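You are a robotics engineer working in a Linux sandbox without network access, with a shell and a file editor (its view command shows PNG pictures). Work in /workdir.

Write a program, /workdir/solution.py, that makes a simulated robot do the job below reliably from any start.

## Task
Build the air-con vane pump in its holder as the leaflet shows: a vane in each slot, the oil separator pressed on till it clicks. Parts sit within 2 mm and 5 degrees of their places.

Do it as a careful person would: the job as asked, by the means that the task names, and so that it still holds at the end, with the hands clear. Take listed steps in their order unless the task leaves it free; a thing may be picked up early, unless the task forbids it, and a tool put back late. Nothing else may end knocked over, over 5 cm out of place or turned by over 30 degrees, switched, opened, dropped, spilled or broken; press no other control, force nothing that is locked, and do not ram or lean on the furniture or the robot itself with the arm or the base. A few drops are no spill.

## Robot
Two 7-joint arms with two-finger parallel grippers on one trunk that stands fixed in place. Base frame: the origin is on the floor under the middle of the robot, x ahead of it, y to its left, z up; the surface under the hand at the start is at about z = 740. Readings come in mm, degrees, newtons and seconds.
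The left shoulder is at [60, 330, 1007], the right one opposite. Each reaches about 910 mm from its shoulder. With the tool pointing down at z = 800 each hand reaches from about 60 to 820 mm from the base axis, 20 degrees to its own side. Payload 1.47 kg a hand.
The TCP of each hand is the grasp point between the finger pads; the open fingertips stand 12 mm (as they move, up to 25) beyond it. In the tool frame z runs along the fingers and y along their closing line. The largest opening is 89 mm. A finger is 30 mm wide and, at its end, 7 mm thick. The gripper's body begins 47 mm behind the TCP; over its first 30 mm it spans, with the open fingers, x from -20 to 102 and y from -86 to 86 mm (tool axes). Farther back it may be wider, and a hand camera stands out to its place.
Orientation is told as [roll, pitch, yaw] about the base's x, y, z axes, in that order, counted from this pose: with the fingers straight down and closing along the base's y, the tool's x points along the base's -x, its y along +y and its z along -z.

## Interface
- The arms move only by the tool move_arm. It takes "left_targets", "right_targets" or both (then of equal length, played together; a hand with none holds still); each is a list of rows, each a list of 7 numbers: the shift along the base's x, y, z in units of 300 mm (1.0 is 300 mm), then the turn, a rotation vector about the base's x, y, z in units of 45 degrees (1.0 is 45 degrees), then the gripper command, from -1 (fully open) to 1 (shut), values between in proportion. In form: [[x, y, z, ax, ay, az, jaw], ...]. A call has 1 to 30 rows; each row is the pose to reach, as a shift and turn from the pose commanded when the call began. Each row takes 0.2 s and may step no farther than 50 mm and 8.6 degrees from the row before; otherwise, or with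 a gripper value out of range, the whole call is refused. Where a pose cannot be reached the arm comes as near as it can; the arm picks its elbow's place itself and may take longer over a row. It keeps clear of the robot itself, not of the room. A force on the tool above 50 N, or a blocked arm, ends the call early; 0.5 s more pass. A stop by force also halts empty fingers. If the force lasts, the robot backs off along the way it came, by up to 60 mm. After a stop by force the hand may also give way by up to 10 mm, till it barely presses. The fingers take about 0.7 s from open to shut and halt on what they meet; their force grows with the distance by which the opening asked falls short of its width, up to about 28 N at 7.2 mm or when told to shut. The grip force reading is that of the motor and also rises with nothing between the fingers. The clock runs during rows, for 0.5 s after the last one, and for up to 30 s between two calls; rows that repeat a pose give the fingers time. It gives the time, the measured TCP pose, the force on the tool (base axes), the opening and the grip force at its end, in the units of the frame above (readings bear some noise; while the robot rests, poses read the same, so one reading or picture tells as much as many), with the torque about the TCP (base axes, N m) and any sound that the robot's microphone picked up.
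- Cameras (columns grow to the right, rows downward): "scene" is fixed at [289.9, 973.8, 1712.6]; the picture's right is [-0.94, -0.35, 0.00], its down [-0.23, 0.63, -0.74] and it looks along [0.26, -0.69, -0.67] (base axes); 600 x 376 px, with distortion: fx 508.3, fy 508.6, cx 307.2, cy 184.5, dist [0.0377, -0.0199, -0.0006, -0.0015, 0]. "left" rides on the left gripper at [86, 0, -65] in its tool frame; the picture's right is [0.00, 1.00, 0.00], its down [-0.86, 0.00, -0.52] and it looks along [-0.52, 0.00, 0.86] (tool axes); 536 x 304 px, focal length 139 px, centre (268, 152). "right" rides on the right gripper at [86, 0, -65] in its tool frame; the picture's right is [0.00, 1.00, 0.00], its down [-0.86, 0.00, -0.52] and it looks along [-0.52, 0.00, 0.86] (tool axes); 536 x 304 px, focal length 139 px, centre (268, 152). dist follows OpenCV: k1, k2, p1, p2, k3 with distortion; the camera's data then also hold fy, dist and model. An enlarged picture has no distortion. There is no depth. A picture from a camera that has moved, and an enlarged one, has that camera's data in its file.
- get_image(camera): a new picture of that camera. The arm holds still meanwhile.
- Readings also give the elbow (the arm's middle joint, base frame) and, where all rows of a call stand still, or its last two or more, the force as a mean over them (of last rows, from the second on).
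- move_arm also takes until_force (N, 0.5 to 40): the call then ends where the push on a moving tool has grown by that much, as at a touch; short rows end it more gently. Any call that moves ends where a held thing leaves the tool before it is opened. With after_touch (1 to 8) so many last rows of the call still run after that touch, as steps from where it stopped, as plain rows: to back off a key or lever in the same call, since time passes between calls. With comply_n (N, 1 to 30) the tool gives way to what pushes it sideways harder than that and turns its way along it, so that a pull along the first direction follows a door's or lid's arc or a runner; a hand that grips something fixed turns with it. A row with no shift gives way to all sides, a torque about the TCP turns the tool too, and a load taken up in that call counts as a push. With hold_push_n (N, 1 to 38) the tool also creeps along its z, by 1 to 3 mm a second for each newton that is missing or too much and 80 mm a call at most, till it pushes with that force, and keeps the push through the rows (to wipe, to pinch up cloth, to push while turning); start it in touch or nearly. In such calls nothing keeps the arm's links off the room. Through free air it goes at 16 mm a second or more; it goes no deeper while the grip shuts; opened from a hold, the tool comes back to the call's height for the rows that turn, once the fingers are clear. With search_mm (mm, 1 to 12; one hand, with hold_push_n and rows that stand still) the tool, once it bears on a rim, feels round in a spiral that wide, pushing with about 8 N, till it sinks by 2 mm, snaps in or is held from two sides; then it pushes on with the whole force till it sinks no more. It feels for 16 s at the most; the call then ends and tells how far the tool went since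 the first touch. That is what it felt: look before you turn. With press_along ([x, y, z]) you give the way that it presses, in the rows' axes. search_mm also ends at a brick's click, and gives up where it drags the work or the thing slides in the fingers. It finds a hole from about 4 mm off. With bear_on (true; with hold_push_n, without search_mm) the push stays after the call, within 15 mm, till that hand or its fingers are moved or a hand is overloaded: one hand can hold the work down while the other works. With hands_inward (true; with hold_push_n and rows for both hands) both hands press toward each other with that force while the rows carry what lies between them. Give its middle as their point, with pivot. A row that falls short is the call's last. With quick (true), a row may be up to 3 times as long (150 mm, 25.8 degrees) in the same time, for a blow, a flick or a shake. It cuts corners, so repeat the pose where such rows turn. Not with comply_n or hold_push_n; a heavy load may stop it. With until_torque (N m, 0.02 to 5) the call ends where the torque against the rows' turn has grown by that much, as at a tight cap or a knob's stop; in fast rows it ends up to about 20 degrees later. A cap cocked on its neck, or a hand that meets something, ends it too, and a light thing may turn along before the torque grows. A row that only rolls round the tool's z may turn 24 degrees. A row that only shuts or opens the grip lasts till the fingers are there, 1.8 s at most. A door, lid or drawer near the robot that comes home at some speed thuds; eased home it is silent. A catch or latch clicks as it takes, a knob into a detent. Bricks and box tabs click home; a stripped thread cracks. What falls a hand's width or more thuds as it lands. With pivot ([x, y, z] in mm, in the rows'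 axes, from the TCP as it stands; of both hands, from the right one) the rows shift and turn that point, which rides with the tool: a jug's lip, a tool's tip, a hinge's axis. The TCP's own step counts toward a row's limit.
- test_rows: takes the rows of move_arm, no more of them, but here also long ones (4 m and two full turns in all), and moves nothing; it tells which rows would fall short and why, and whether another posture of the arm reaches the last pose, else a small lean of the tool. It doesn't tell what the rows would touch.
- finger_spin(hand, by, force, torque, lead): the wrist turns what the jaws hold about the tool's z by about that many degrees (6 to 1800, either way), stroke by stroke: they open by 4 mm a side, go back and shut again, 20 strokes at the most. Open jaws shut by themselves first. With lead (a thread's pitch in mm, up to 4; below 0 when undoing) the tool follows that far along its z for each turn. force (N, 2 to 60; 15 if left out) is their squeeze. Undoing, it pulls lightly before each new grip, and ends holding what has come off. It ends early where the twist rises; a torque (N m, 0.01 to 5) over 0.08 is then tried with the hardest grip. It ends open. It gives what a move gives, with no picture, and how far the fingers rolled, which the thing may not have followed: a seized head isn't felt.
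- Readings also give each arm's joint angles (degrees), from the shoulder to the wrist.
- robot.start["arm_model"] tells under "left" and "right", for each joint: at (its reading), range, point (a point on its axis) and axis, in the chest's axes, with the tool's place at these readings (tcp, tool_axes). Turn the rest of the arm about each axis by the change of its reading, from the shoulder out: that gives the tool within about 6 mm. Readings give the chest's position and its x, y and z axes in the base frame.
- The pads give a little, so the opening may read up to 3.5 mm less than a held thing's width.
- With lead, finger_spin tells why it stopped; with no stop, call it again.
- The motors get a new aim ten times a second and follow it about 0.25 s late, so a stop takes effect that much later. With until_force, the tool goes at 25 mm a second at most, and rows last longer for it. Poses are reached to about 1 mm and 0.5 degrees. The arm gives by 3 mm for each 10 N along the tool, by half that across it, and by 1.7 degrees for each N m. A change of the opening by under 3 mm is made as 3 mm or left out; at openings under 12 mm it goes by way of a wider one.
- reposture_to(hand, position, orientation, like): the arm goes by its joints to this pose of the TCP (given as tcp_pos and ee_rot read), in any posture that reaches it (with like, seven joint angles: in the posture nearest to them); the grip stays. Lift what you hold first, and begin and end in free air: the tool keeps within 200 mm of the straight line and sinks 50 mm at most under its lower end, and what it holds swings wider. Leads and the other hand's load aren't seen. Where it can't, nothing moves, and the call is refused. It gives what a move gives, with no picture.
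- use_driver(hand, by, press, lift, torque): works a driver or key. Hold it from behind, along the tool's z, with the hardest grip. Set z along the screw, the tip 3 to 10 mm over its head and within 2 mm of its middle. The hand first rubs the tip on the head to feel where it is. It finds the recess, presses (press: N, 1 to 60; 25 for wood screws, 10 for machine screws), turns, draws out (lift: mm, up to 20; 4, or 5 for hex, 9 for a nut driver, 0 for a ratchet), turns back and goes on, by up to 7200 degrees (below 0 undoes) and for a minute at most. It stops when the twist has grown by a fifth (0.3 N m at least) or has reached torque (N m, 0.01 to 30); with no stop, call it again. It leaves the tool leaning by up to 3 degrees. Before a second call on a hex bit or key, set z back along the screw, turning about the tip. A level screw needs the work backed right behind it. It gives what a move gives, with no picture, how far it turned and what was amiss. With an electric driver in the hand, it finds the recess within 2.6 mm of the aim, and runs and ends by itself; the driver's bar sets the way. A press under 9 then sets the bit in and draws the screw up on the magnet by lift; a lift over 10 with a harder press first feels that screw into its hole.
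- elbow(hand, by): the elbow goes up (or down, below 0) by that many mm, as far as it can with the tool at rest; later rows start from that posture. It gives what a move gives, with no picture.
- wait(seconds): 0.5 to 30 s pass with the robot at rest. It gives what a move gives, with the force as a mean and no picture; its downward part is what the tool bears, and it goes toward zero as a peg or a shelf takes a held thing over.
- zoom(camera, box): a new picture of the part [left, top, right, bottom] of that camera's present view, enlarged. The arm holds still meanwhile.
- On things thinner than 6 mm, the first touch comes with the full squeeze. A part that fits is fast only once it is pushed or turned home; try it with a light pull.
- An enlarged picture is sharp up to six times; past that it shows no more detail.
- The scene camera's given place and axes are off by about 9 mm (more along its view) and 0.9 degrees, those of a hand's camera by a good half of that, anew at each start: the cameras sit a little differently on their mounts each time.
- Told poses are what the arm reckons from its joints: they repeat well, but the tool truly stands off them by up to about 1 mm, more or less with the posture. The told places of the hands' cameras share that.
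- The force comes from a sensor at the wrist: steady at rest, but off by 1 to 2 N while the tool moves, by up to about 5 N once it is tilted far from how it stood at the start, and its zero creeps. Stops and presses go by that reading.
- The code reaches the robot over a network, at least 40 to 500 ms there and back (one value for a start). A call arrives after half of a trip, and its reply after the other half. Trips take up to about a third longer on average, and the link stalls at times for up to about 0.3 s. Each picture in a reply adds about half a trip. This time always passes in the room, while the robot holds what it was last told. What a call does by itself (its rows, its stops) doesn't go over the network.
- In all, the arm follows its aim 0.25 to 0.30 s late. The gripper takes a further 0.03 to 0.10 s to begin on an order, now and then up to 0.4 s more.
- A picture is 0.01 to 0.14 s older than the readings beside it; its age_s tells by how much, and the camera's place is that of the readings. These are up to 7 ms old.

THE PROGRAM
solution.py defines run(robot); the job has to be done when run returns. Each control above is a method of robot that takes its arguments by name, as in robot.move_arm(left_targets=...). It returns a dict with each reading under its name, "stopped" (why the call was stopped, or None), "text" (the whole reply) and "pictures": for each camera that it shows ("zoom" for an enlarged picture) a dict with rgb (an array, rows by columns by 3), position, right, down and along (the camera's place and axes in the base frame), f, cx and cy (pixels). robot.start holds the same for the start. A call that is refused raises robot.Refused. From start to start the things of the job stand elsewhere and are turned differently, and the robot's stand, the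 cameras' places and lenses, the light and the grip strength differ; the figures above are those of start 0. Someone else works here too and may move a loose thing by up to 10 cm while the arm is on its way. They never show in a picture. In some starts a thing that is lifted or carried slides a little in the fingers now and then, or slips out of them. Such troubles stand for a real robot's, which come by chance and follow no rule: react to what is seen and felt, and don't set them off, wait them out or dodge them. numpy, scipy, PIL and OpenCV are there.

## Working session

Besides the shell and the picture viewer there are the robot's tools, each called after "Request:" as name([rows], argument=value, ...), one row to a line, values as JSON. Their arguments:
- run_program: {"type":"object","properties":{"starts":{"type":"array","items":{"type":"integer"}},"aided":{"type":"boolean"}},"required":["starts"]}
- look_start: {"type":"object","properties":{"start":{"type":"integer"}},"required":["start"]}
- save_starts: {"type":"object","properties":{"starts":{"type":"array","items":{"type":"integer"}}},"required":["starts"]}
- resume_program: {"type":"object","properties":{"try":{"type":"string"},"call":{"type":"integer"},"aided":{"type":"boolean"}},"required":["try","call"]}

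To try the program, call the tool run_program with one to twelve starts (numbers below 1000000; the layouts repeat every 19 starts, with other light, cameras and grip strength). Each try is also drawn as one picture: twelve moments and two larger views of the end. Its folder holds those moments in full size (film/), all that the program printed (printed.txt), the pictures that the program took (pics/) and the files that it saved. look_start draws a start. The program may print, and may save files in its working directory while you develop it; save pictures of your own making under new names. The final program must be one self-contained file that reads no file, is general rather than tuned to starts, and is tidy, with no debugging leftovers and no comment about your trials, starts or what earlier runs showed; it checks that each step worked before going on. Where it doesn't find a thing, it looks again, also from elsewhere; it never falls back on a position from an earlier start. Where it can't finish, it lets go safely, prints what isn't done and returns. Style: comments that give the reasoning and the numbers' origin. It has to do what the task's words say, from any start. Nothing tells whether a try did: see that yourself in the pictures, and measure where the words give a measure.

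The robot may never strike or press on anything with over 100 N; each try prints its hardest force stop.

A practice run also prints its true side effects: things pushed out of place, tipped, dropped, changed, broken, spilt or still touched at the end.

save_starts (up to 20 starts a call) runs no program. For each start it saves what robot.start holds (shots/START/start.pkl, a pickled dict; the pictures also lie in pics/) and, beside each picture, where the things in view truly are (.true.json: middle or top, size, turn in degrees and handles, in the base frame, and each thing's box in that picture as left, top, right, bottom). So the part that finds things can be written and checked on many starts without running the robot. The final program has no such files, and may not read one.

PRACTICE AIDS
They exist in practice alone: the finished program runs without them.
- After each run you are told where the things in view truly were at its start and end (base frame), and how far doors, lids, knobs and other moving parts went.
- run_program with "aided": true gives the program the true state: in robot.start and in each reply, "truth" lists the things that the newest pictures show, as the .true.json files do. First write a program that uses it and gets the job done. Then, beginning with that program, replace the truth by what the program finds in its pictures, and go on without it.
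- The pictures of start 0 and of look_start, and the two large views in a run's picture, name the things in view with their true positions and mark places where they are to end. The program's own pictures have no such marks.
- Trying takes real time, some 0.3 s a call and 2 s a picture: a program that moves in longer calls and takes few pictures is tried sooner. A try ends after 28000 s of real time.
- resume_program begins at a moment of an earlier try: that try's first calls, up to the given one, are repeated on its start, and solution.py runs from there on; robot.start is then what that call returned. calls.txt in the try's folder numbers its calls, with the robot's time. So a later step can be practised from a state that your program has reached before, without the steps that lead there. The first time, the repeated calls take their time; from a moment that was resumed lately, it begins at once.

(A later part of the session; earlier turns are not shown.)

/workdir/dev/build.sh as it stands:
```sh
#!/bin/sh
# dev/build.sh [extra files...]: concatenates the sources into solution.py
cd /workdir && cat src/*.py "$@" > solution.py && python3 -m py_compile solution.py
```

```bash
cd /workdir && dev/build.sh dev/dbg.py && wc -l src/*.py solution.py && cat dev/dbg.py && cat src/a_geometry.py
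```

```text
   356 src/a_geometry.py
   233 src/b_vision.py
   193 src/c_arm.py
   123 src/d_find.py
   231 src/e_plan.py
   299 src/f_bench.py
   446 src/g_job.py
  1936 solution.py
  3817 total


# ======== debug hooks (never in the final program) ========
import pickle as _pk, time as _tm, sys as _sys, os as _os
np.set_printoptions(precision=2, suppress=True, linewidth=220)
_LOG = []
_F = open('log.txt', 'w')
_J = open('joints.txt', 'w')
_T = [0.0, 0]
def _fmt(w):
    if isinstance(w, (float, np.floating)): return f'{w:.2f}'
    if isinstance(w, tuple): return '(' + ' '.join(_fmt(x) for x in w) + ')'
    return str(w).replace('\n', ' | ')
def note(*words):
    print(f'[{_T[0]:.0f}s c{_T[1]} v{len(_LOG) - 1}]', *[_fmt(w) for w in words], file=_F, flush=True)
_vi = View.__init__
def _vinit(s, picture, arm):
    _vi(s, picture, arm); s.idx = len(_LOG)
    _LOG.append(dict(pic=picture, side=arm.side, tool=arm.tool, gap=arm.gap, mount=arm.mount, cast=arm.cast, fits=[], call=_T[1]))
View.__init__ = _vinit
_rf = refine
_NAMES = {v: k for k, v in list(globals().items()) if isinstance(v, Shape)}
def refine(views, things, sigma, others=(), **k):
    before = [(_NAMES.get(t.shape), t.pose) for t in things]
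    fr, sh = _rf(views, things, sigma, others, **k)
    for v in views:
        _LOG[v.idx]['tool2'] = v.tool
        _LOG[v.idx]['fits'].append(dict(before=before, after=fr, share=sh, others=[(_NAMES.get(t.shape), t.pose) for t in others if t not in things and t.shape in _NAMES]))
    return fr, sh
class _Rob:
    def __init__(s, r): s.r = r; s.start = r.start; s.Refused = r.Refused
    def __getattr__(s, n):
        f = getattr(s.r, n)
        def call(**k):
            rep = f(**k); _T[1] += 1; _T[0] = rep.get('time', _T[0])
            if 'right_elbow' in rep:
                _ELB.append(rep['right_elbow'][1])
                print(_T[1], n, *[np.round(rep[f'{a}_{b}']).astype(int).tolist() for a in ('left', 'right') for b in ('tcp_pos', 'joint angles', 'elbow')], file=_J, flush=True)
            if n != 'zoom':
                extra = [l for l in rep['text'].split('\n') if not l.startswith(('left_', 'right_', 'time', 'chest', 'stops so far')) and 'changed by as much' not in l and 'joints allow' not in l and n != 'elbow']
                if ''.join(extra).strip(): note('   #', n, ' '.join(extra)[:260])
            if 'truth' in rep and n == 'zoom': _TRUTH.append((len(_LOG), rep['truth']))
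            return rep
        return call
_ELB = []; _TRUTH = []
_run = run
def run(robot):
    t0 = _tm.process_time()
    try:
        _run(_Rob(robot))
    except Exception:
        import traceback; note(traceback.format_exc()); print(traceback.format_exc()[-160:])
    finally:
        note('end; cpu', _tm.process_time() - t0, 'elbow min y', min(_ELB))
        _pk.dump(_LOG, open('log.pkl', 'wb')); _pk.dump(_TRUTH, open('truth.pkl', 'wb'))
"""Builds the air-con vane pump in its holder, in the order of the leaflet:
two dowel pins, cylinder, rotor, five vanes, rear plate, oil separator.

Every part goes through the same cycle: find it, measure its pose by fitting the edges of its
model to enlarged pictures of a hand camera, choose a hand and a grasp that suit both its present
and its final place, measure it again in the fingers, feel it home, and look whether it sits.

Lengths are in mm, angles in degrees, forces in N. A pose is a 4 x 4 matrix. The sizes of the
parts, the board and the gripper were measured in rectified pictures of the hand cameras.
"""
import itertools
import re

import cv2
import numpy as np
from scipy import ndimage
from scipy.spatial.transform import Rotation

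UP = np.array([0.0, 0.0, 1.0])


class Trouble(Exception):
    """A step didn't work; the caller may try it another way."""


# ------------------------------------------------------------------------------------------------
# Poses
# ------------------------------------------------------------------------------------------------

def rot(vector):
    """Rotation matrix of a rotation vector."""
    return cv2.Rodrigues(np.radians(np.asarray(vector, float)))[0]


def rot_vector(matrix):
    return np.degrees(Rotation.from_matrix(matrix[:3, :3]).as_rotvec())


def pose(place=(0, 0, 0), axes=None):
    result = np.eye(4)
    result[:3, 3] = place
    if axes is not None:
        result[:3, :3] = axes
    return result


def spun(angle):
    """Pose that is only turned about z."""
    return pose(axes=rot([0, 0, angle]))


def inverse(frame):
    return pose(-frame[:3, :3].T @ frame[:3, 3], frame[:3, :3].T)


def apply(frame, points):
    return np.asarray(points, float) @ frame[:3, :3].T + frame[:3, 3]


def shifted(frame, shift):
    return pose(frame[:3, 3] + shift, frame[:3, :3])


def raised(frame, height):
    return shifted(frame, height * UP)


def nudged(frame, change, about=(0, 0, 0)):
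    """The frame shifted by change[:3] and turned by change[3:] about one of its own points."""
    pivot, axes = apply(frame, about), rot(change[3:6]) @ frame[:3, :3]
    return pose(pivot + change[:3] - axes @ about, axes)


def difference(goal, start):
    """The shift and the rotation vector that lead from one pose to another."""
    return np.r_[goal[:3, 3] - start[:3, 3], rot_vector(goal @ inverse(start))]


def length(vector):
    return float(np.linalg.norm(vector))


def unit(vectors):
    vectors = np.asarray(vectors, float)
    return vectors / np.maximum(np.linalg.norm(vectors, axis=-1, keepdims=True), 1e-9)


def heading(angle):
    return np.array([np.cos(np.radians(angle)), np.sin(np.radians(angle)), 0.0])


def bearing(vector):
    return float(np.degrees(np.arctan2(vector[1], vector[0])))


def angle_between(first, second):
    return float(np.degrees(np.arccos(np.clip(unit(first) @ unit(second), -1, 1))))


def swing(first, second):
    """Rotation vector of the shortest turn from one direction to another."""
    return unit(np.cross(first, second)) * angle_between(first, second)


def wrapped(angle, period=360.0):
    return (angle + period / 2) % period - period / 2


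# ------------------------------------------------------------------------------------------------
# Models: solids (for what hides or touches what) and edges (for fitting to pictures)
# ------------------------------------------------------------------------------------------------

class Round:
    """Upright round or oval cylinder."""

    def __init__(self, radius, bottom, top, at=(0, 0), radius_y=None):
        self.radius, self.bottom, self.top, self.at = radius, bottom, top, np.array(at, float)
        self.radius_y = radius_y or radius

    def distance(self, points):
        x, y = points[..., 0] - self.at[0], points[..., 1] - self.at[1]
        across = np.hypot(x, y * (self.radius / self.radius_y)) - self.radius
        along = np.maximum(self.bottom - points[..., 2], points[..., 2] - self.top)
        return np.where((across > 0) & (along > 0), np.hypot(across, along), np.maximum(across, along))

    def edges(self, step):
        return np.vstack([circle(self.radius, z, self.at, self.radius_y, step) for z in (self.bottom, self.top)])


class Box:
    def __init__(self, x, y, z, frame=None):
        self.low, self.high = np.sort(np.array([x, y, z], float), axis=1).T
        self.frame = np.eye(4) if frame is None else frame

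    def distance(self, points):
        local = apply(inverse(self.frame), points)
        out = np.maximum(self.low - local, local - self.high)
        return np.linalg.norm(np.maximum(out, 0), axis=-1) + np.minimum(out.max(axis=-1), 0)

    def corners(self):
        return apply(self.frame, list(itertools.product(*zip(self.low, self.high))))

    def edges(self, step):
        corners = self.corners()
        return np.vstack([segment(corners[i], corners[i | bit], step)
                          for i in range(8) for bit in (1, 2, 4) if not i & bit])


def circle(radius, z, at=(0, 0), radius_y=None, step=1.6):
    """Samples of a level edge: rows of a point and the edge's direction there."""
    radius_y = radius_y or radius
    t = np.linspace(0, 2 * np.pi, max(20, int(2 * np.pi * radius / step)), endpoint=False)
    points = np.c_[at[0] + radius * np.cos(t), at[1] + radius_y * np.sin(t), np.full(len(t), z)]
    return np.c_[points, unit(np.c_[-radius * np.sin(t), radius_y * np.cos(t), 0 * t])]


def segment(start, end, step=1.2):
    start, end = np.array(start, float), np.array(end, float)
    count = max(3, int(length(end - start) / step))
    points = start + np.outer((np.arange(count) + 0.5) / count, end - start)
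    return np.c_[points, np.tile(unit(end - start), (count, 1))]


def moved_edges(frame, edges):
    return np.c_[apply(frame, edges[:, :3]), edges[:, 3:] @ frame[:3, :3].T]


class Shape:
    """A rigid thing. `marks` are the edges that tell its turn about z, which repeats every
    `period` degrees; the outline of each of the `walls` depends on where it is seen from."""

    def __init__(self, solids, hollows=(), edges=(), marks=(), walls=(), period=None):
        self.solids, self.hollows, self.walls, self.period = solids, hollows, walls, period
        self.plain = np.vstack([np.empty((0, 6)), *edges])
        self.marks = np.vstack([np.empty((0, 6)), *marks])
        self.points = np.vstack([self.plain, self.marks])[:, :3]
        self.middle = (self.points.min(axis=0) + self.points.max(axis=0)) / 2
        self.size = float(np.linalg.norm(self.points - self.middle, axis=1).max())

    def distance(self, points):
        result = np.min([solid.distance(points) for solid in self.solids], axis=0)
        for hollow in self.hollows:
            result = np.maximum(result, -hollow.distance(points))
        return result

    def edges(self, eye, kind="all"):
        if kind == "marks":
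            return self.marks
        rows = [self.plain, self.marks] if kind == "all" else [self.plain]
        for wall in self.walls:
            to_eye = eye[:2] - wall.at
            if length(to_eye) > 2 * wall.radius:
                aside = np.degrees(np.arccos(wall.radius / length(to_eye)))
                for sign in (-1, 1):
                    foot = np.r_[wall.at, 0] + wall.radius * heading(bearing(to_eye) + sign * aside)
                    rows.append(segment(foot + (wall.bottom + 1) * UP, foot + (wall.top - 1) * UP))
        return np.vstack(rows)


# The pump's frame lies in the middle of the front head's top face. Its x runs through the two
# pin holes, away from the robot. Each part's own frame lies in the middle of its underside.
BOARD_Z, TABLE_Z = -46.0, -58.0
BOARD_X, BOARD_Y = (-120.0, 180.0), (-275.0, 275.0)
PIN_HOLES = [(38.0, 0.0), (-38.0, 0.0)]
PIN_CUPS = [(-15.0, 115.0), (-70.0, 115.0)]
VANE_BLOCKS = [(-50.0, -100.0 - 38.0 * k) for k in range(5)]
SPARE_STAND = (105.0, 150.0)
SLOT_ANGLES = [72.0 * k for k in range(5)]


def countersunk(radius, z, at=(0, 0), chamfer=0.9):
    return np.vstack([circle(radius + chamfer, z, at), circle(radius, z - chamfer, at)])


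def rotor_marks():
    """Each of the five slots is 4.5 wide, 5.7 at its chamfered mouth."""
    rows = []
    for angle, side in itertools.product(SLOT_ANGLES, (-1, 1)):
        slot = [segment([9.5, side * 2.85, 76], [24.5, side * 2.85, 76]),
                segment([9.5, side * 2.25, 75.4], [24.5, side * 2.25, 75.4]),
                segment([24.9, side * 2.25, 41], [24.9, side * 2.25, 75], 3)]
        rows.append(moved_edges(spun(angle), np.vstack(slot)))
    return rows


HEAD = Shape(
    [Round(46, -16, 0), Round(35, BOARD_Z, -16)],
    [Round(7.2, -50, 5)] + [Round(3.2, -9, 5, at) for at in PIN_HOLES],
    edges=[circle(46, -0.4), countersunk(7.2, 0)],
    marks=[countersunk(3.2, 0, at) for at in PIN_HOLES], period=180)
PIN = Shape(
    [Round(3, 0, 54)],
    edges=[circle(2.3, 54), circle(3, 53.2), circle(3, 0.8), circle(2.3, 0)], walls=[Round(3, 0, 54)])
CYLINDER = Shape(
    [Round(46, 0, 36)],
    [Round(25.6, -5, 41, radius_y=30.3)] + [Round(3.2, -5, 41, at) for at in PIN_HOLES],
    edges=[circle(45.7, 35.9), circle(46, 0.4, step=3)],
    marks=[circle(26.0, 36, radius_y=30.7)] + [countersunk(3.2, 36, at, 0.7) for at in PIN_HOLES],
    walls=[Round(46, 0, 36)], period=180)
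ROTOR = Shape(
    [Round(7, 0, 94), Round(25, 40, 76)],
    [Box((9.4, 30), (-2.3, 2.3), (35, 80), spun(angle)) for angle in SLOT_ANGLES],
    edges=[circle(25, 76, step=1.2), circle(25, 40, step=2), circle(5.8, 94), circle(7, 92.8), circle(7, 1.2)],
    marks=rotor_marks(), walls=[Round(7, 0, 40), Round(25, 40, 76), Round(7, 76, 94)], period=72)
VANE_BOX = Box((-7.5, 7.5), (-2, 2), (0, 35.5))
VANE = Shape([VANE_BOX], edges=[Box((-7.35, 7.35), (-1.9, 1.9), (0.2, 35.3)).edges(0.9)])
PLATE = Shape(
    [Round(46, 0, 12), Round(16, 12, 26)],
    [Round(7.2, -5, 31)] + [Round(3.2, -5, 31, at) for at in PIN_HOLES],
    edges=[circle(45.8, 11.8), circle(46, 0.4, step=3), circle(15.8, 25.9), circle(16, 12), circle(7.1, 26)],
    marks=[circle(3.0, 12, at) for at in PIN_HOLES], walls=[Round(46, 0, 12), Round(16, 12, 26)], period=180)
SEPARATOR = Shape(
    [Round(20, 0, 25), Round(17, 25, 28), Round(5, 28, 36)],
    [Round(16.2, -5, 14), Round(3, 30, 41)],
    edges=[circle(20, 0.3), circle(16.5, 0), circle(20, 25), circle(17, 28), circle(4.9, 35.9), circle(3, 36)],
    walls=[Round(20, 0, 25), Round(5, 28, 36)])
CUP = Shape([Round(11.5, 0, 16)], [Round(3.5, 0, 21)], edges=[circle(11.5, 16, step=1)])
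BLOCK_BOX = Box((-13.1, 13.1), (-7.1, 7.1), (0, 10))
BLOCK = Shape([BLOCK_BOX], [Box((-8, 8), (-2.5, 2.5), (0, 15))], edges=[BLOCK_BOX.edges(1.2)])
STAND = Shape([Round(15.5, 0, 40)], [Round(7.4, 0, 45)], edges=[circle(15.5, 40), circle(15.5, 0)])
BOARD_BOX = Box(BOARD_X, BOARD_Y, (TABLE_Z, BOARD_Z))
BOARD = Shape([BOARD_BOX], edges=[BOARD_BOX.edges(6)])
# The leaflet leans back from just behind the board.
LEAFLET_BOX = Box((0, 60), (-225, 225), (0, 340), pose([192, 0, TABLE_Z], rot([0, 37, 0])))
LEAFLET = Shape([LEAFLET_BOX], edges=[LEAFLET_BOX.edges(15)])
# The part of the table where loose things can lie.
TABLE_BOX = Box((-385, 420), (-500, 560), (TABLE_Z - 60, TABLE_Z))
TABLE = Shape([TABLE_BOX], edges=[TABLE_BOX.edges(200)])


class Thing:
    def __init__(self, name, shape, frame=None):
        self.name, self.shape, self.pose = name, shape, frame

    def middle(self):
        return apply(self.pose, self.shape.middle)

    def points(self):
        return apply(self.pose, self.shape.points)

    def distance(self, points):
        return self.shape.distance(apply(inverse(self.pose), points))


def turned_like(shape, frame, model):
    """Of the poses that the shape can't tell from this one, the nearest to the model."""
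    period = 180 if shape is VANE else shape.period or 0.01
    return frame @ spun(period * round(bearing(frame[:3, :3].T @ model[:3, 0]) / period))


def end_for_end(shape, frame):
    """A pin or vane is the same at both ends."""
    return frame @ pose(2 * shape.middle[2] * UP, rot([0, 180, 0]))


def first_hits(things, starts, direction):
    """Where rays from these points meet the first thing. Each step is as long as the free room."""
    points = np.array(starts, float)
    for _ in range(70):
        room = np.min([thing.distance(points) for thing in things], axis=0)
        points += direction * np.where(room > 0.01, np.maximum(room, 1.5), room)[..., None]
    return points


def move_all(things, frame):
    """Moves the things as one body, till the first one has this pose."""
    move = frame @ inverse(things[0].pose)
    for thing in things:
        thing.pose = move @ thing.pose


# The gripper, in the tool frame.
WIDEST = 88.8


def fingertip(gap):
    """How far the fingertips stand beyond the TCP. They ride on links of 55 mm, which point
    straight ahead at an opening of 18 mm (found by touching the table)."""
    return 25.2 - 55 + np.sqrt(55 ** 2 - ((gap - 18) / 2) ** 2)


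def gripper_boxes(gap):
    tip, boxes = fingertip(gap), []
    for side in (-1, 1):
        for half_width, outer, back, front in ((15, 7, 40, 0), (8, 14, 40, 7), (15, 22, 56, 38),
                                               (9, 32, 70, 50), (9, 44, 100, 57)):
            boxes.append(Box((-half_width, half_width), (side * gap / 2, side * (gap / 2 + outer)),
                             (tip - back, tip - front)))
    body = Box((-34, 34), (-55, 55), (-160, -46))
    back_box = Box((-64, -34), (-25, 25), (-128, -78))
    wrist = Box((-48, 48), (-48, 48), (-290, -160))
    camera = Box((34, 115), (-22, 22), (-125, -54))
    return boxes + [body, back_box, wrist, camera]


# The outer edges of the open fingers, on the camera's side.
FINGERS = Shape(gripper_boxes(WIDEST), edges=[segment([15, y, -4], [15, y, 8], 0.1) for y in (-52, 52)])


def gripper(tool, gap):
    boxes = gripper_boxes(gap)
    outline = [np.c_[box.corners(), np.zeros((8, 3))] for box in boxes]
    outline += [boxes[0].edges(5), boxes[5].edges(5)]
    return Thing("gripper", Shape(boxes, edges=outline), tool)


def clearance(mover, things, enough=30.0):
    """Least distance between one thing and some others; from `enough` on it isn't told exactly."""
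    least, own = enough, mover.points()
    low, high = own.min(axis=0) - enough, own.max(axis=0) + enough
    for thing in things:
        theirs = thing.points()
        if (theirs.min(axis=0) > high).any() or (theirs.max(axis=0) < low).any():
            continue
        least = min(least, thing.distance(own).min(), mover.distance(theirs[::2]).min())
    return least
```

```bash
cd /workdir && cat src/c_arm.py src/e_plan.py
```

```text
# ------------------------------------------------------------------------------------------------
# One arm
# ------------------------------------------------------------------------------------------------

FINGERS_DOWN = np.diag([-1.0, 1.0, -1.0])
# From the arm model: the links' lengths, the angle by which the forearm's axis droops under the
# line from elbow to wrist, and the wrist's place behind the TCP and beside the tool's axis.
UPPER_ARM, FOREARM, DROOP, WRIST_BACK, WRIST_ASIDE = 297.7, 351.2, 12.7, 247.0, 76.0
# The wrist's turn is counted from where the camera faces the elbow. The joint ends at 5 and 355
# degrees; near there, and with a straight wrist, the arm would swing its elbow far out.
TURN_RANGE, LEAST_BEND = (16.0, 344.0), 12.0


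def tool_axes(yaw, lean=(0, 0, 0)):
    return rot(lean) @ rot([0, 0, yaw]) @ FINGERS_DOWN


def lean_and_yaw(tool):
    lean = swing(-UP, tool[:3, 2])
    return lean, bearing(-(rot(-lean) @ tool[:3, 0]))


class Arm:
    def __init__(self, robot, side):
        self.robot, self.side, self.sign = robot, side, 1 if side == "left" else -1
        self.shoulder = np.array([60.0, 330.0 * self.sign, 1007.0])
        self.mount, self.cast = NOMINAL_MOUNT, np.zeros(2, np.float32)
        self.held, self.grasp, self.width = None, None, 0.0
        self.parked, self.heard_click = False, False
        self.read(robot.start)
        self.aim, self.jaw = self.tool, 1 - 2 * min(self.gap / WIDEST, 1)

    def read(self, reply):
        def value(name):
            return np.array(reply[f"{self.side}_{name}"], float)

        angles = Rotation.from_euler("xyz", value("ee_rot"), degrees=True).as_matrix()
        self.tool = pose(value("tcp_pos"), angles @ FINGERS_DOWN)
        self.force, self.torque = value("force"), value("wrist_torque")
        self.gap, self.joints = float(value("finger_gap")), value("joint angles")
        self.stopped = reply["stopped"]
        self.heard_click |= bool(re.search("heard.*(snap|click)", reply["text"]))
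        if self.held:
            self.held.pose = self.tool @ self.grasp

    def rest(self, seconds=0.5):
        self.read(self.robot.wait(seconds=seconds))

    # What the arm can reach

    def posture(self, tool):
        """With the elbow at its highest: how much farther the arm reaches, the wrist's turn and its bend."""
        axes, back = tool[:3, :3], tool[:3, 3] - WRIST_BACK * tool[:3, 2] - self.shoulder
        forearm = back @ axes
        for _ in range(3):
            span = back - WRIST_ASIDE * (axes[:, :2] @ forearm[:2]) / max(length(forearm[:2]), 1e-6)
            far, level = length(span), length(span[:2])
            at_wrist = np.arccos(min((far ** 2 + FOREARM ** 2 - UPPER_ARM ** 2) / (2 * far * FOREARM), 1))
            pitch = np.arctan2(span[2], level) - at_wrist - np.radians(DROOP)
            forearm = np.array([*(span[:2] * np.cos(pitch) / level), np.sin(pitch)]) @ axes
        return UPPER_ARM + FOREARM - far, self.sign * bearing(-forearm) % 360, np.degrees(np.arccos(forearm[2]))

    def wrist_turn(self, tool):
        return self.posture(tool)[1]

    def strain(self, tool):
        """What this pose costs: nothing in the middle of the joints' ranges, endless beyond them."""
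        spare, turn, bend = self.posture(tool)
        if spare < 8 or not TURN_RANGE[0] < turn < TURN_RANGE[1] or bend < LEAST_BEND:
            return np.inf
        return (0.6 * max(30 - spare, 0) + 0.02 * max(150 - spare, 0) + 0.3 * max(abs(turn - 180) - 135, 0)
                + 0.8 * max(32 - bend, 0))

    def reaches(self, tool):
        return self.strain(tool) < 14

    # Moving

    def send(self, changes, **options):
        """One call of move_arm; each change is a shift and a rotation vector."""
        rows = [[*(change[:3] / 300), *(change[3:] / 45), self.jaw] for change in changes]
        self.read(self.robot.move_arm(**{f"{self.side}_targets": np.array(rows).tolist()}, **options))

    def play(self, frames, **options):
        """Goes through these tool poses; tells whether it came to the last."""
        for first in range(0, len(frames), 30):
            part = frames[first:first + 30]
            self.send([difference(frame, self.aim) for frame in part], **options)
            self.aim = part[-1]
            miss = difference(self.aim, self.tool)
            if self.stopped or length(miss[:3]) > 3 + 0.8 * length(self.force) or length(miss[3:]) > 3:
                self.aim = self.tool
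                return False
        return True

    def straight(self, goal, step=25.0, **options):
        change = difference(goal, self.aim)
        count = int(max(length(change[:3]) / step, length(change[3:]) / 6)) + 1
        return self.play([nudged(self.aim, change * (k + 1) / count) for k in range(count)], **options)

    def settle(self, goal, within=0.3):
        """Takes out what the joints' friction leaves of a move's error."""
        for _ in range(3):
            miss = difference(goal, self.tool)
            if length(miss[:3]) < within and length(miss[3:]) < 0.35:
                break
            self.aim = self.tool
            self.straight(goal)
        self.aim = goal

    def feel(self, height, force):
        """Goes straight down to that height, or till the push has grown by that force."""
        line = self.aim
        arrived = self.straight(raised(line, height - line[2, 3]), step=4, until_force=force)
        if not arrived:
            self.aim = raised(line, self.tool[2, 3] - line[2, 3])
        return arrived

    def press(self, line, done):
        """Presses down along the line through this pose, harder and harder till done() says so.

        Under a push the arm sags by about 0.9 mm for each newton, slides outward by 0.24 mm and
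        leans by 0.065 degrees. That is allowed for, and the rest is taken out between the steps.
        The tool yields to sideways forces, as the board would slide at about 20 N."""
        outward = heading(bearing(line[:3, 3] - self.shoulder))
        drift = np.r_[0.24 * outward, 0.065 * np.cross(outward, UP)]
        total, last, result = np.zeros(6), 0, False
        for force in (5, 9, 13, 17, 21, 25, 29, 33, 36, 38, 38):
            miss = difference(line, self.tool) + np.r_[0.4 * self.force, 0, 0, 0]
            step = 0.6 * miss * [1, 1, 0, 1, 1, 1] - (force - last) * drift
            self.send([step * share for share in (0.3, 0.6, 0.8, 1, 1, 1)], hold_push_n=force, press_along=[0, 0, -1])
            total, last = total + step, force
            note("press", force, difference(self.tool, line), self.force, self.stopped)
            result = done()
            if result or self.stopped:
                break
        if self.stopped:
            total, last = np.zeros(6), 0
        relief = np.r_[0.9 * last * UP, 0, 0, 0] - total
        self.send([relief * k / 5 for k in range(1, 6)] + [relief + np.r_[12 * UP, 0, 0, 0]])
        self.aim = self.tool
        return result

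    def sweep(self, start, goal):
        """Poses from start to goal that go round the gap in the last joint's range."""
        (lean_0, yaw_0), (lean_1, yaw_1) = lean_and_yaw(start), lean_and_yaw(goal)
        about = self.sign * (self.wrist_turn(goal) - 180 - self.joints[6])
        turn = about + wrapped(yaw_1 - yaw_0 - about)
        shift = goal[:3, 3] - start[:3, 3]
        # A row may go 50 mm and 8.6 degrees; the first and last two are shorter, to spare the grip.
        count = int(max(length(shift) / 42, (abs(turn) + length(lean_1 - lean_0)) / 8.2)) + 1
        paces = np.array([0.35, 0.7] + [1.0] * max(count - 2, 0) + [0.7, 0.35])
        return [pose(start[:3, 3] + shift * share, tool_axes(yaw_0 + turn * share, lean_0 + (lean_1 - lean_0) * share))
                for share in np.cumsum(paces) / paces.sum()]

    def centre_elbow(self):
        """The elbow drifts sideways as the hand turns, and a partition stands close by on the
        right. With the third joint near 10 degrees it stays over the shoulder or inside of it."""
        off = self.joints[2] - 10
        if abs(off) > (15 if self.side == "right" else 30) and not self.held:
            angles = Rotation.from_matrix(self.tool[:3, :3] @ FINGERS_DOWN).as_euler("xyz", degrees=True)
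            like = self.joints + [off, 0, -off, 0, 0, 0, 0]
            try:
                self.read(self.robot.reposture_to(hand=self.side, position=self.tool[:3, 3].tolist(),
                                                  orientation=angles.tolist(), like=like.tolist()))
            except self.robot.Refused:
                self.read(self.robot.elbow(hand=self.side, by=100))
            self.aim = self.tool

    def open_to(self, gap):
        jaw = 1 - 2 * gap / WIDEST
        if jaw != self.jaw:
            self.jaw = jaw
            self.play([self.aim])

    # Looking

    def look(self, points=None, margin=0.0, box=None):
        """An enlarged picture of these points and `margin` mm around them, or of a box of pixels."""
        self.rest()
        if box is None:
            seen = apply(inverse(self.tool @ self.mount), points)
            depth = np.maximum(seen[:, 2:], 20)
            pixels, around = PICTURE / 2 + FOCAL * seen[:, :2] / depth, FOCAL * margin / depth
            low, high = (pixels - around).min(axis=0), (pixels + around).max(axis=0)
            # Enlarged pictures gain detail up to six times.
            half = PICTURE / 2 * np.clip(((high - low) / PICTURE).max(), 1 / 6, 0.9)
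            middle = np.clip((low + high) / 2, half, PICTURE - half)
            box = [*(middle - half), *(middle + half)]
        reply = self.robot.zoom(camera=self.side, box=[float(edge) for edge in box])
        return View(reply["pictures"]["zoom"], self)


# ------------------------------------------------------------------------------------------------
# Choosing a hand and a grasp
# ------------------------------------------------------------------------------------------------

# Width between the pads, and the stretch of the part's height that stays free in its place: the
# top of a pin or vane, the cylinder's wall (it is wider than the jaws), the rotor's stub, the
# plate's hub and the separator's body.
GRIPS = {PIN: (6, 37, 53), CYLINDER: (22, 13, 36), ROTOR: (14, 78, 93), VANE: (4, 24, 35.5),
         PLATE: (32, 13.7, 26), SEPARATOR: (40, 4, 25)}
# A part that lies on its side or head is taken across, and passed to the other hand: the width,
# the stretch that is so wide, and places along it that leave one of the GRIPS free.
SIDE_GRIPS = {PIN: (6, 1, 53, (14, 40, 4, 50)), VANE: (15, 1, 34.5, (3, 32.5, -4, 39.5)),
              ROTOR: (50, 40, 76, (57,)), SEPARATOR: (40, 0, 25, (12,))}
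PAD_HALF_WIDTH, PAD_LENGTH = 15.0, 36.0
HOVER = 55.0


class Plan:
    """A hand, its pose in the part's frame and the width that it holds. If the part can go to its
    place like that: its goal there, and how far above the goal it is let go."""

    def __init__(self, arm, grasp, width, goal=None, early=0):
        self.arm, self.grasp, self.width, self.goal, self.early = arm, grasp, width, goal, early


def opening(width):
    """The opening with which the fingers pass a part of that width."""
    return min(width + (14 if width < 25 else 18), WIDEST)


def holds(shape):
    """Ways to lay the pads on the part, cheapest first: (cost, tilt, place of the fingertips).
    The tool may tilt about the closing line, which lengthens the arm's reach."""
    _, low, high = GRIPS[shape]
    across = np.linspace(-7, 7, 8) if shape is VANE else [0.0]
    face = np.array([(x, z) for x in across for z in np.linspace(low, high, 16)])
    found = []
    for tilt in (0, 8, 16, 24, 32, 40, 48, 56) if shape is not CYLINDER else (0, 8, 16):
        sine, cosine = np.sin(np.radians(tilt)), np.cos(np.radians(tilt))
        for aside in np.arange(-15, 12.1, 1.5) if shape is not CYLINDER else [0.0]:
            tip = np.array([aside, low + PAD_HALF_WIDTH * sine])
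            sideways, back = (face - tip) @ [cosine, -sine], (face - tip) @ [sine, cosine]
            inside = np.minimum(PAD_HALF_WIDTH - np.abs(sideways), 4 * np.minimum(back + 0.5, PAD_LENGTH - back))
            contact = np.clip(inside / 5, 0, 1).mean()
            if contact > 0.45:
                cost = tilt + 30 * (1 - contact) + 0.2 * abs(sideways.mean())
                found += [(cost, sign * tilt, sign * tip[0], tip[1]) for sign in ((1, -1) if tilt else (1,))]
    return sorted(found)


def grasps(shape, tilt, aside, height):
    """All round the part: the tool's pose in the part's frame, and the width it will hold."""
    width, axes = GRIPS[shape][0], rot([0, tilt, 0]) @ FINGERS_DOWN
    for angle in range(0, 360, 180 if shape is VANE else 15):
        tips = [np.array([aside, 0, height])]
        if shape is CYLINDER:
            # The inner pad lies in the oval bore as a chord, with both of its edges on the wall.
            radii, along, out = np.array([25.6, 30.3]), heading(angle)[:2], heading(angle + 90)[:2]
            chord = radii ** 2 * out / length(radii * out) * np.sqrt(1 - (PAD_HALF_WIDTH * length(along / radii)) ** 2)
            width = 46 - chord @ out
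            tips = [np.array([side * chord @ along, side * (46 - width / 2), height]) for side in (1, -1)]
        for tip in tips:
            yield spun(angle) @ pose(tip - axes[:, 2] * fingertip(width), axes), width


def side_grasps(part):
    """Ways to take a lying part from above: (cost, tool pose at its deepest, width, points that the
    pads may touch). Last come a pin's or vane's ends, which serve only to lay it down elsewhere."""
    shape, axes = part.shape, part.pose[:3, :3]
    width, low, high, places = SIDE_GRIPS[shape]
    level = across = unit(np.cross(axes[:, 2], UP))
    if shape is VANE:
        across, width = (axes[:, 0], width) if abs(axes[2, 0]) < 0.7 else (axes[:, 1], 4)
    line = apply(part.pose, np.outer(np.arange(low, high), UP))
    families = [(0.3 * abs(place - shape.middle[2]), apply(part.pose, place * UP), across, width, line) for place in places]
    if shape in SMALL:
        line = part.middle() + np.outer(np.linspace(-2.5, 2.5, 12), level)
        families += [(70, part.middle() + aside * level, axes[:, 2], 2 * shape.middle[2], line) for aside in (0, 12, -12)]
    for (cost, point, closing, width, line), side, tilt in itertools.product(families, (1, -1), (0, 10, -10, 20, -20, 32, -32)):
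        x = unit(np.cross(side * closing, -UP))
        tool = np.c_[x, side * closing, np.cross(x, side * closing)] @ rot([0, tilt, 0])
        yield cost + abs(tilt), pose(point + (10 - fingertip(width)) * tool[:, 2], tool), width, line


class Planner:
    """Plans for one part. Tilt, poor contact, a strained arm, much turning and close neighbours
    all cost. `level` is the height of travel."""

    def __init__(self, arms, part, things, level):
        self.arms, self.part, self.level = arms, part, level
        self.others = [thing for thing in things if thing is not part]
        self.strains, self.rooms = {}, {}

    def strain(self, arm, tool, frame):
        """The cost of reaching this pose and the travel height over it, and the wrist's turn there."""
        key = arm.side, np.round(tool, 2).tobytes()
        if key not in self.strains:
            lowest = min(apply(frame, self.part.shape.points)[:, 2].min(), tool[2, 3] - 30)
            cost = arm.strain(tool)
            if cost < np.inf:
                cost = max(cost, arm.strain(raised(tool, max(self.level - lowest, HOVER))))
            self.strains[key] = cost, arm.wrist_turn(tool) if cost < np.inf else 0
        return self.strains[key]

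    def room(self, arm, tool, width):
        key = arm.side, np.round(tool, 2).tobytes()
        if key not in self.rooms:
            near = self.others + [gripper(one.tool, WIDEST) for one in self.arms if one is not arm and one.parked]
            self.rooms[key] = min(clearance(gripper(tool, gap), near, 10) for gap in (width, opening(width)))
        return self.rooms[key]

    def put_costs(self, arm, grasp, goals, turn):
        for goal in goals:
            cost, put_turn = self.strain(arm, goal @ grasp, goal)
            if cost < np.inf:
                yield cost + 0.03 * abs(put_turn - turn), goal

    def release(self, arm, grasp, width, goal, margin):
        """(cost, how early to let go). A vane slides the last of its way alone, as the fingers
        can't follow it past the rotor's stub."""
        options = [(np.inf, 0)]
        for early in np.arange(14, 31, 2) if self.part.shape is VANE else [0]:
            room = self.room(arm, raised(goal @ grasp, early), width)
            if room > margin:
                options.append((0.7 * early + 3 * max(4 - room, 0) + 3 * max(early - 24, 0), early))
        return min(options)

    def for_held(self, arm, grasp, width, goals, turn, margin):
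        """(cost, plan) that brings a part which is held like this to one of the goals."""
        least, best = np.inf, None
        for cost, goal in sorted(self.put_costs(arm, grasp, goals, turn), key=lambda option: option[0]):
            if cost < least:
                extra, early = self.release(arm, grasp, width, goal, margin)
                if cost + extra < least:
                    least, best = cost + extra, Plan(arm, grasp, width, goal, early)
        return least, best

    def for_upright(self, goals):
        """The cheapest plan that takes the part straight to one of the goals, or None."""
        part, best, least = self.part, None, np.inf
        for hold_cost, *hold in holds(part.shape):
            if hold_cost > least:
                break
            options = []
            for (grasp, width), arm in itertools.product(list(grasps(part.shape, *hold)), self.arms):
                pick_cost, turn = self.strain(arm, part.pose @ grasp, part.pose)
                if pick_cost < np.inf:
                    pick_cost += hold_cost + 3 * arm.parked + 0.01 * abs(turn - arm.joints[6] - 180)
                    options += [(pick_cost + cost, arm, grasp, width, goal)
                                for cost, goal in self.put_costs(arm, grasp, goals, turn)]
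            for cost, arm, grasp, width, goal in sorted(options, key=lambda option: option[0]):
                if cost >= least:
                    break
                room = self.room(arm, part.pose @ grasp, width)
                if room > 1.0:
                    extra, early = self.release(arm, grasp, width, goal, 1.2)
                    if cost + extra + 2 * (10 - room) < least:
                        best, least = Plan(arm, grasp, width, goal, early), cost + extra + 2 * (10 - room)
        return best

    def for_lying(self):
        """The cheapest plan that lifts a lying part, or None. The fingers go as deep as the ground
        lets them; their pads end 2 mm short of their tips."""
        part, best, least = self.part, None, np.inf
        options = [(cost + self.strain(arm, tool, part.pose)[0] + 0.01 * length(tool[:3, 3] - arm.shoulder), arm, tool, *rest)
                   for cost, tool, *rest in side_grasps(part) for arm in self.arms]
        for cost, arm, tool, width, line in sorted(options, key=lambda option: option[0]):
            if cost >= least:
                break
            for _ in range(4):
                tool = raised(tool, max(0.3 - self.room(arm, tool, width), 0))
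            x, _, z = apply(inverse(tool), line).T
            contact = np.sum((np.abs(x) < PAD_HALF_WIDTH - 0.5) & (z < fingertip(width) - 1.4))
            cost += 1.5 * max(14 - contact, 0) + 8 * max(2 - self.room(arm, raised(tool, 3), width + 4), 0)
            if contact > 2 and self.room(arm, tool, width) > 0.2 and cost < least:
                best, least = Plan(arm, inverse(part.pose) @ tool, width), cost
        return best

    def meeting(self, giver, given, taker, grasp, point):
        """(cost, the part's pose) at which two hands point at each other, each from its own side.
        The rotor is heavy enough to pivot between the taker's pads, if it leans that way."""
        apart = angle_between(given[:3, 2], grasp[:3, 2])
        tipping = np.cross(heading(-90 * giver.sign), UP)
        options = []
        for share in (0.5, 0.35, 0.65, 0.85):
            wanted = [rot(lean * tipping) @ -UP for lean in (share * apart, (share - 1) * apart)]
            axes = Rotation.align_vectors(wanted, [given[:3, 2], grasp[:3, 2]])[0].as_matrix()
            frame = pose(point - axes @ self.part.shape.middle, axes)
            lean = max(share, 1 - share) * apart
            cost = giver.strain(frame @ given) + max(taker.strain(frame @ raised(grasp, back)) for back in (0, 100))
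            cost += 0.2 * lean + 80 * (self.part.shape is ROTOR) * abs((frame @ grasp)[2, 0])
            options.append((cost if lean < 88 else np.inf, frame))
        return min(options, key=lambda option: option[0])

    def for_passing(self, giver, taker, goals, point):
        """The taker's plan and the part's pose as it changes hands near that point, or None."""
        given, best, least = inverse(giver.grasp), None, np.inf
        giving = [gripper(given, gap) for gap in (giver.width, opening(giver.width))]
        for hold_cost, *hold in holds(self.part.shape):
            if hold_cost > least:
                break
            for grasp, width in grasps(self.part.shape, *hold):
                cost, frame = self.meeting(giver, given, taker, grasp, point)
                if hold_cost + cost >= least:
                    continue
                room = min(clearance(gripper(raised(grasp, back), gap), giving, 8)
                           for back, gap in ((0, width), (0, opening(width)), (40, WIDEST)))
                if room > 2.5:
                    extra, plan = self.for_held(taker, grasp, width, goals, taker.wrist_turn(frame @ grasp), 1.2)
                    cost += hold_cost + extra + 3 * (8 - room)
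                    if cost < least:
                        best, least = (plan, frame), cost
        return best

    def for_pressing(self, top):
        """(hand, pose) in which the shut fingertips lie on this point, or None. Where the tool has
        to tilt, its lowest edge goes 1.5 mm past the point, so that it can't slip off. The nearer
        shoulder presses harder."""
        options = []
        for arm, yaw, tilt in itertools.product(self.arms, range(0, 360, 15), (0, 8, -8, 16, -16)):
            axes = tool_axes(yaw) @ rot([0, tilt, 0])
            tool = pose(top - axes @ [-np.sign(tilt) * (PAD_HALF_WIDTH - 1.5), 0, fingertip(0)], axes)
            cost, turn = self.strain(arm, tool, self.part.pose)
            cost += abs(tilt) + 0.03 * abs(turn - arm.joints[6] - 180) + 3 * arm.parked + 0.2 * length(top - arm.shoulder)
            options.append((cost, arm, tool))
        for cost, arm, tool in sorted(options, key=lambda option: option[0]):
            if cost < np.inf and clearance(gripper(raised(tool, 3), 0), self.others) > 1.5:
                return arm, tool
        return None
```

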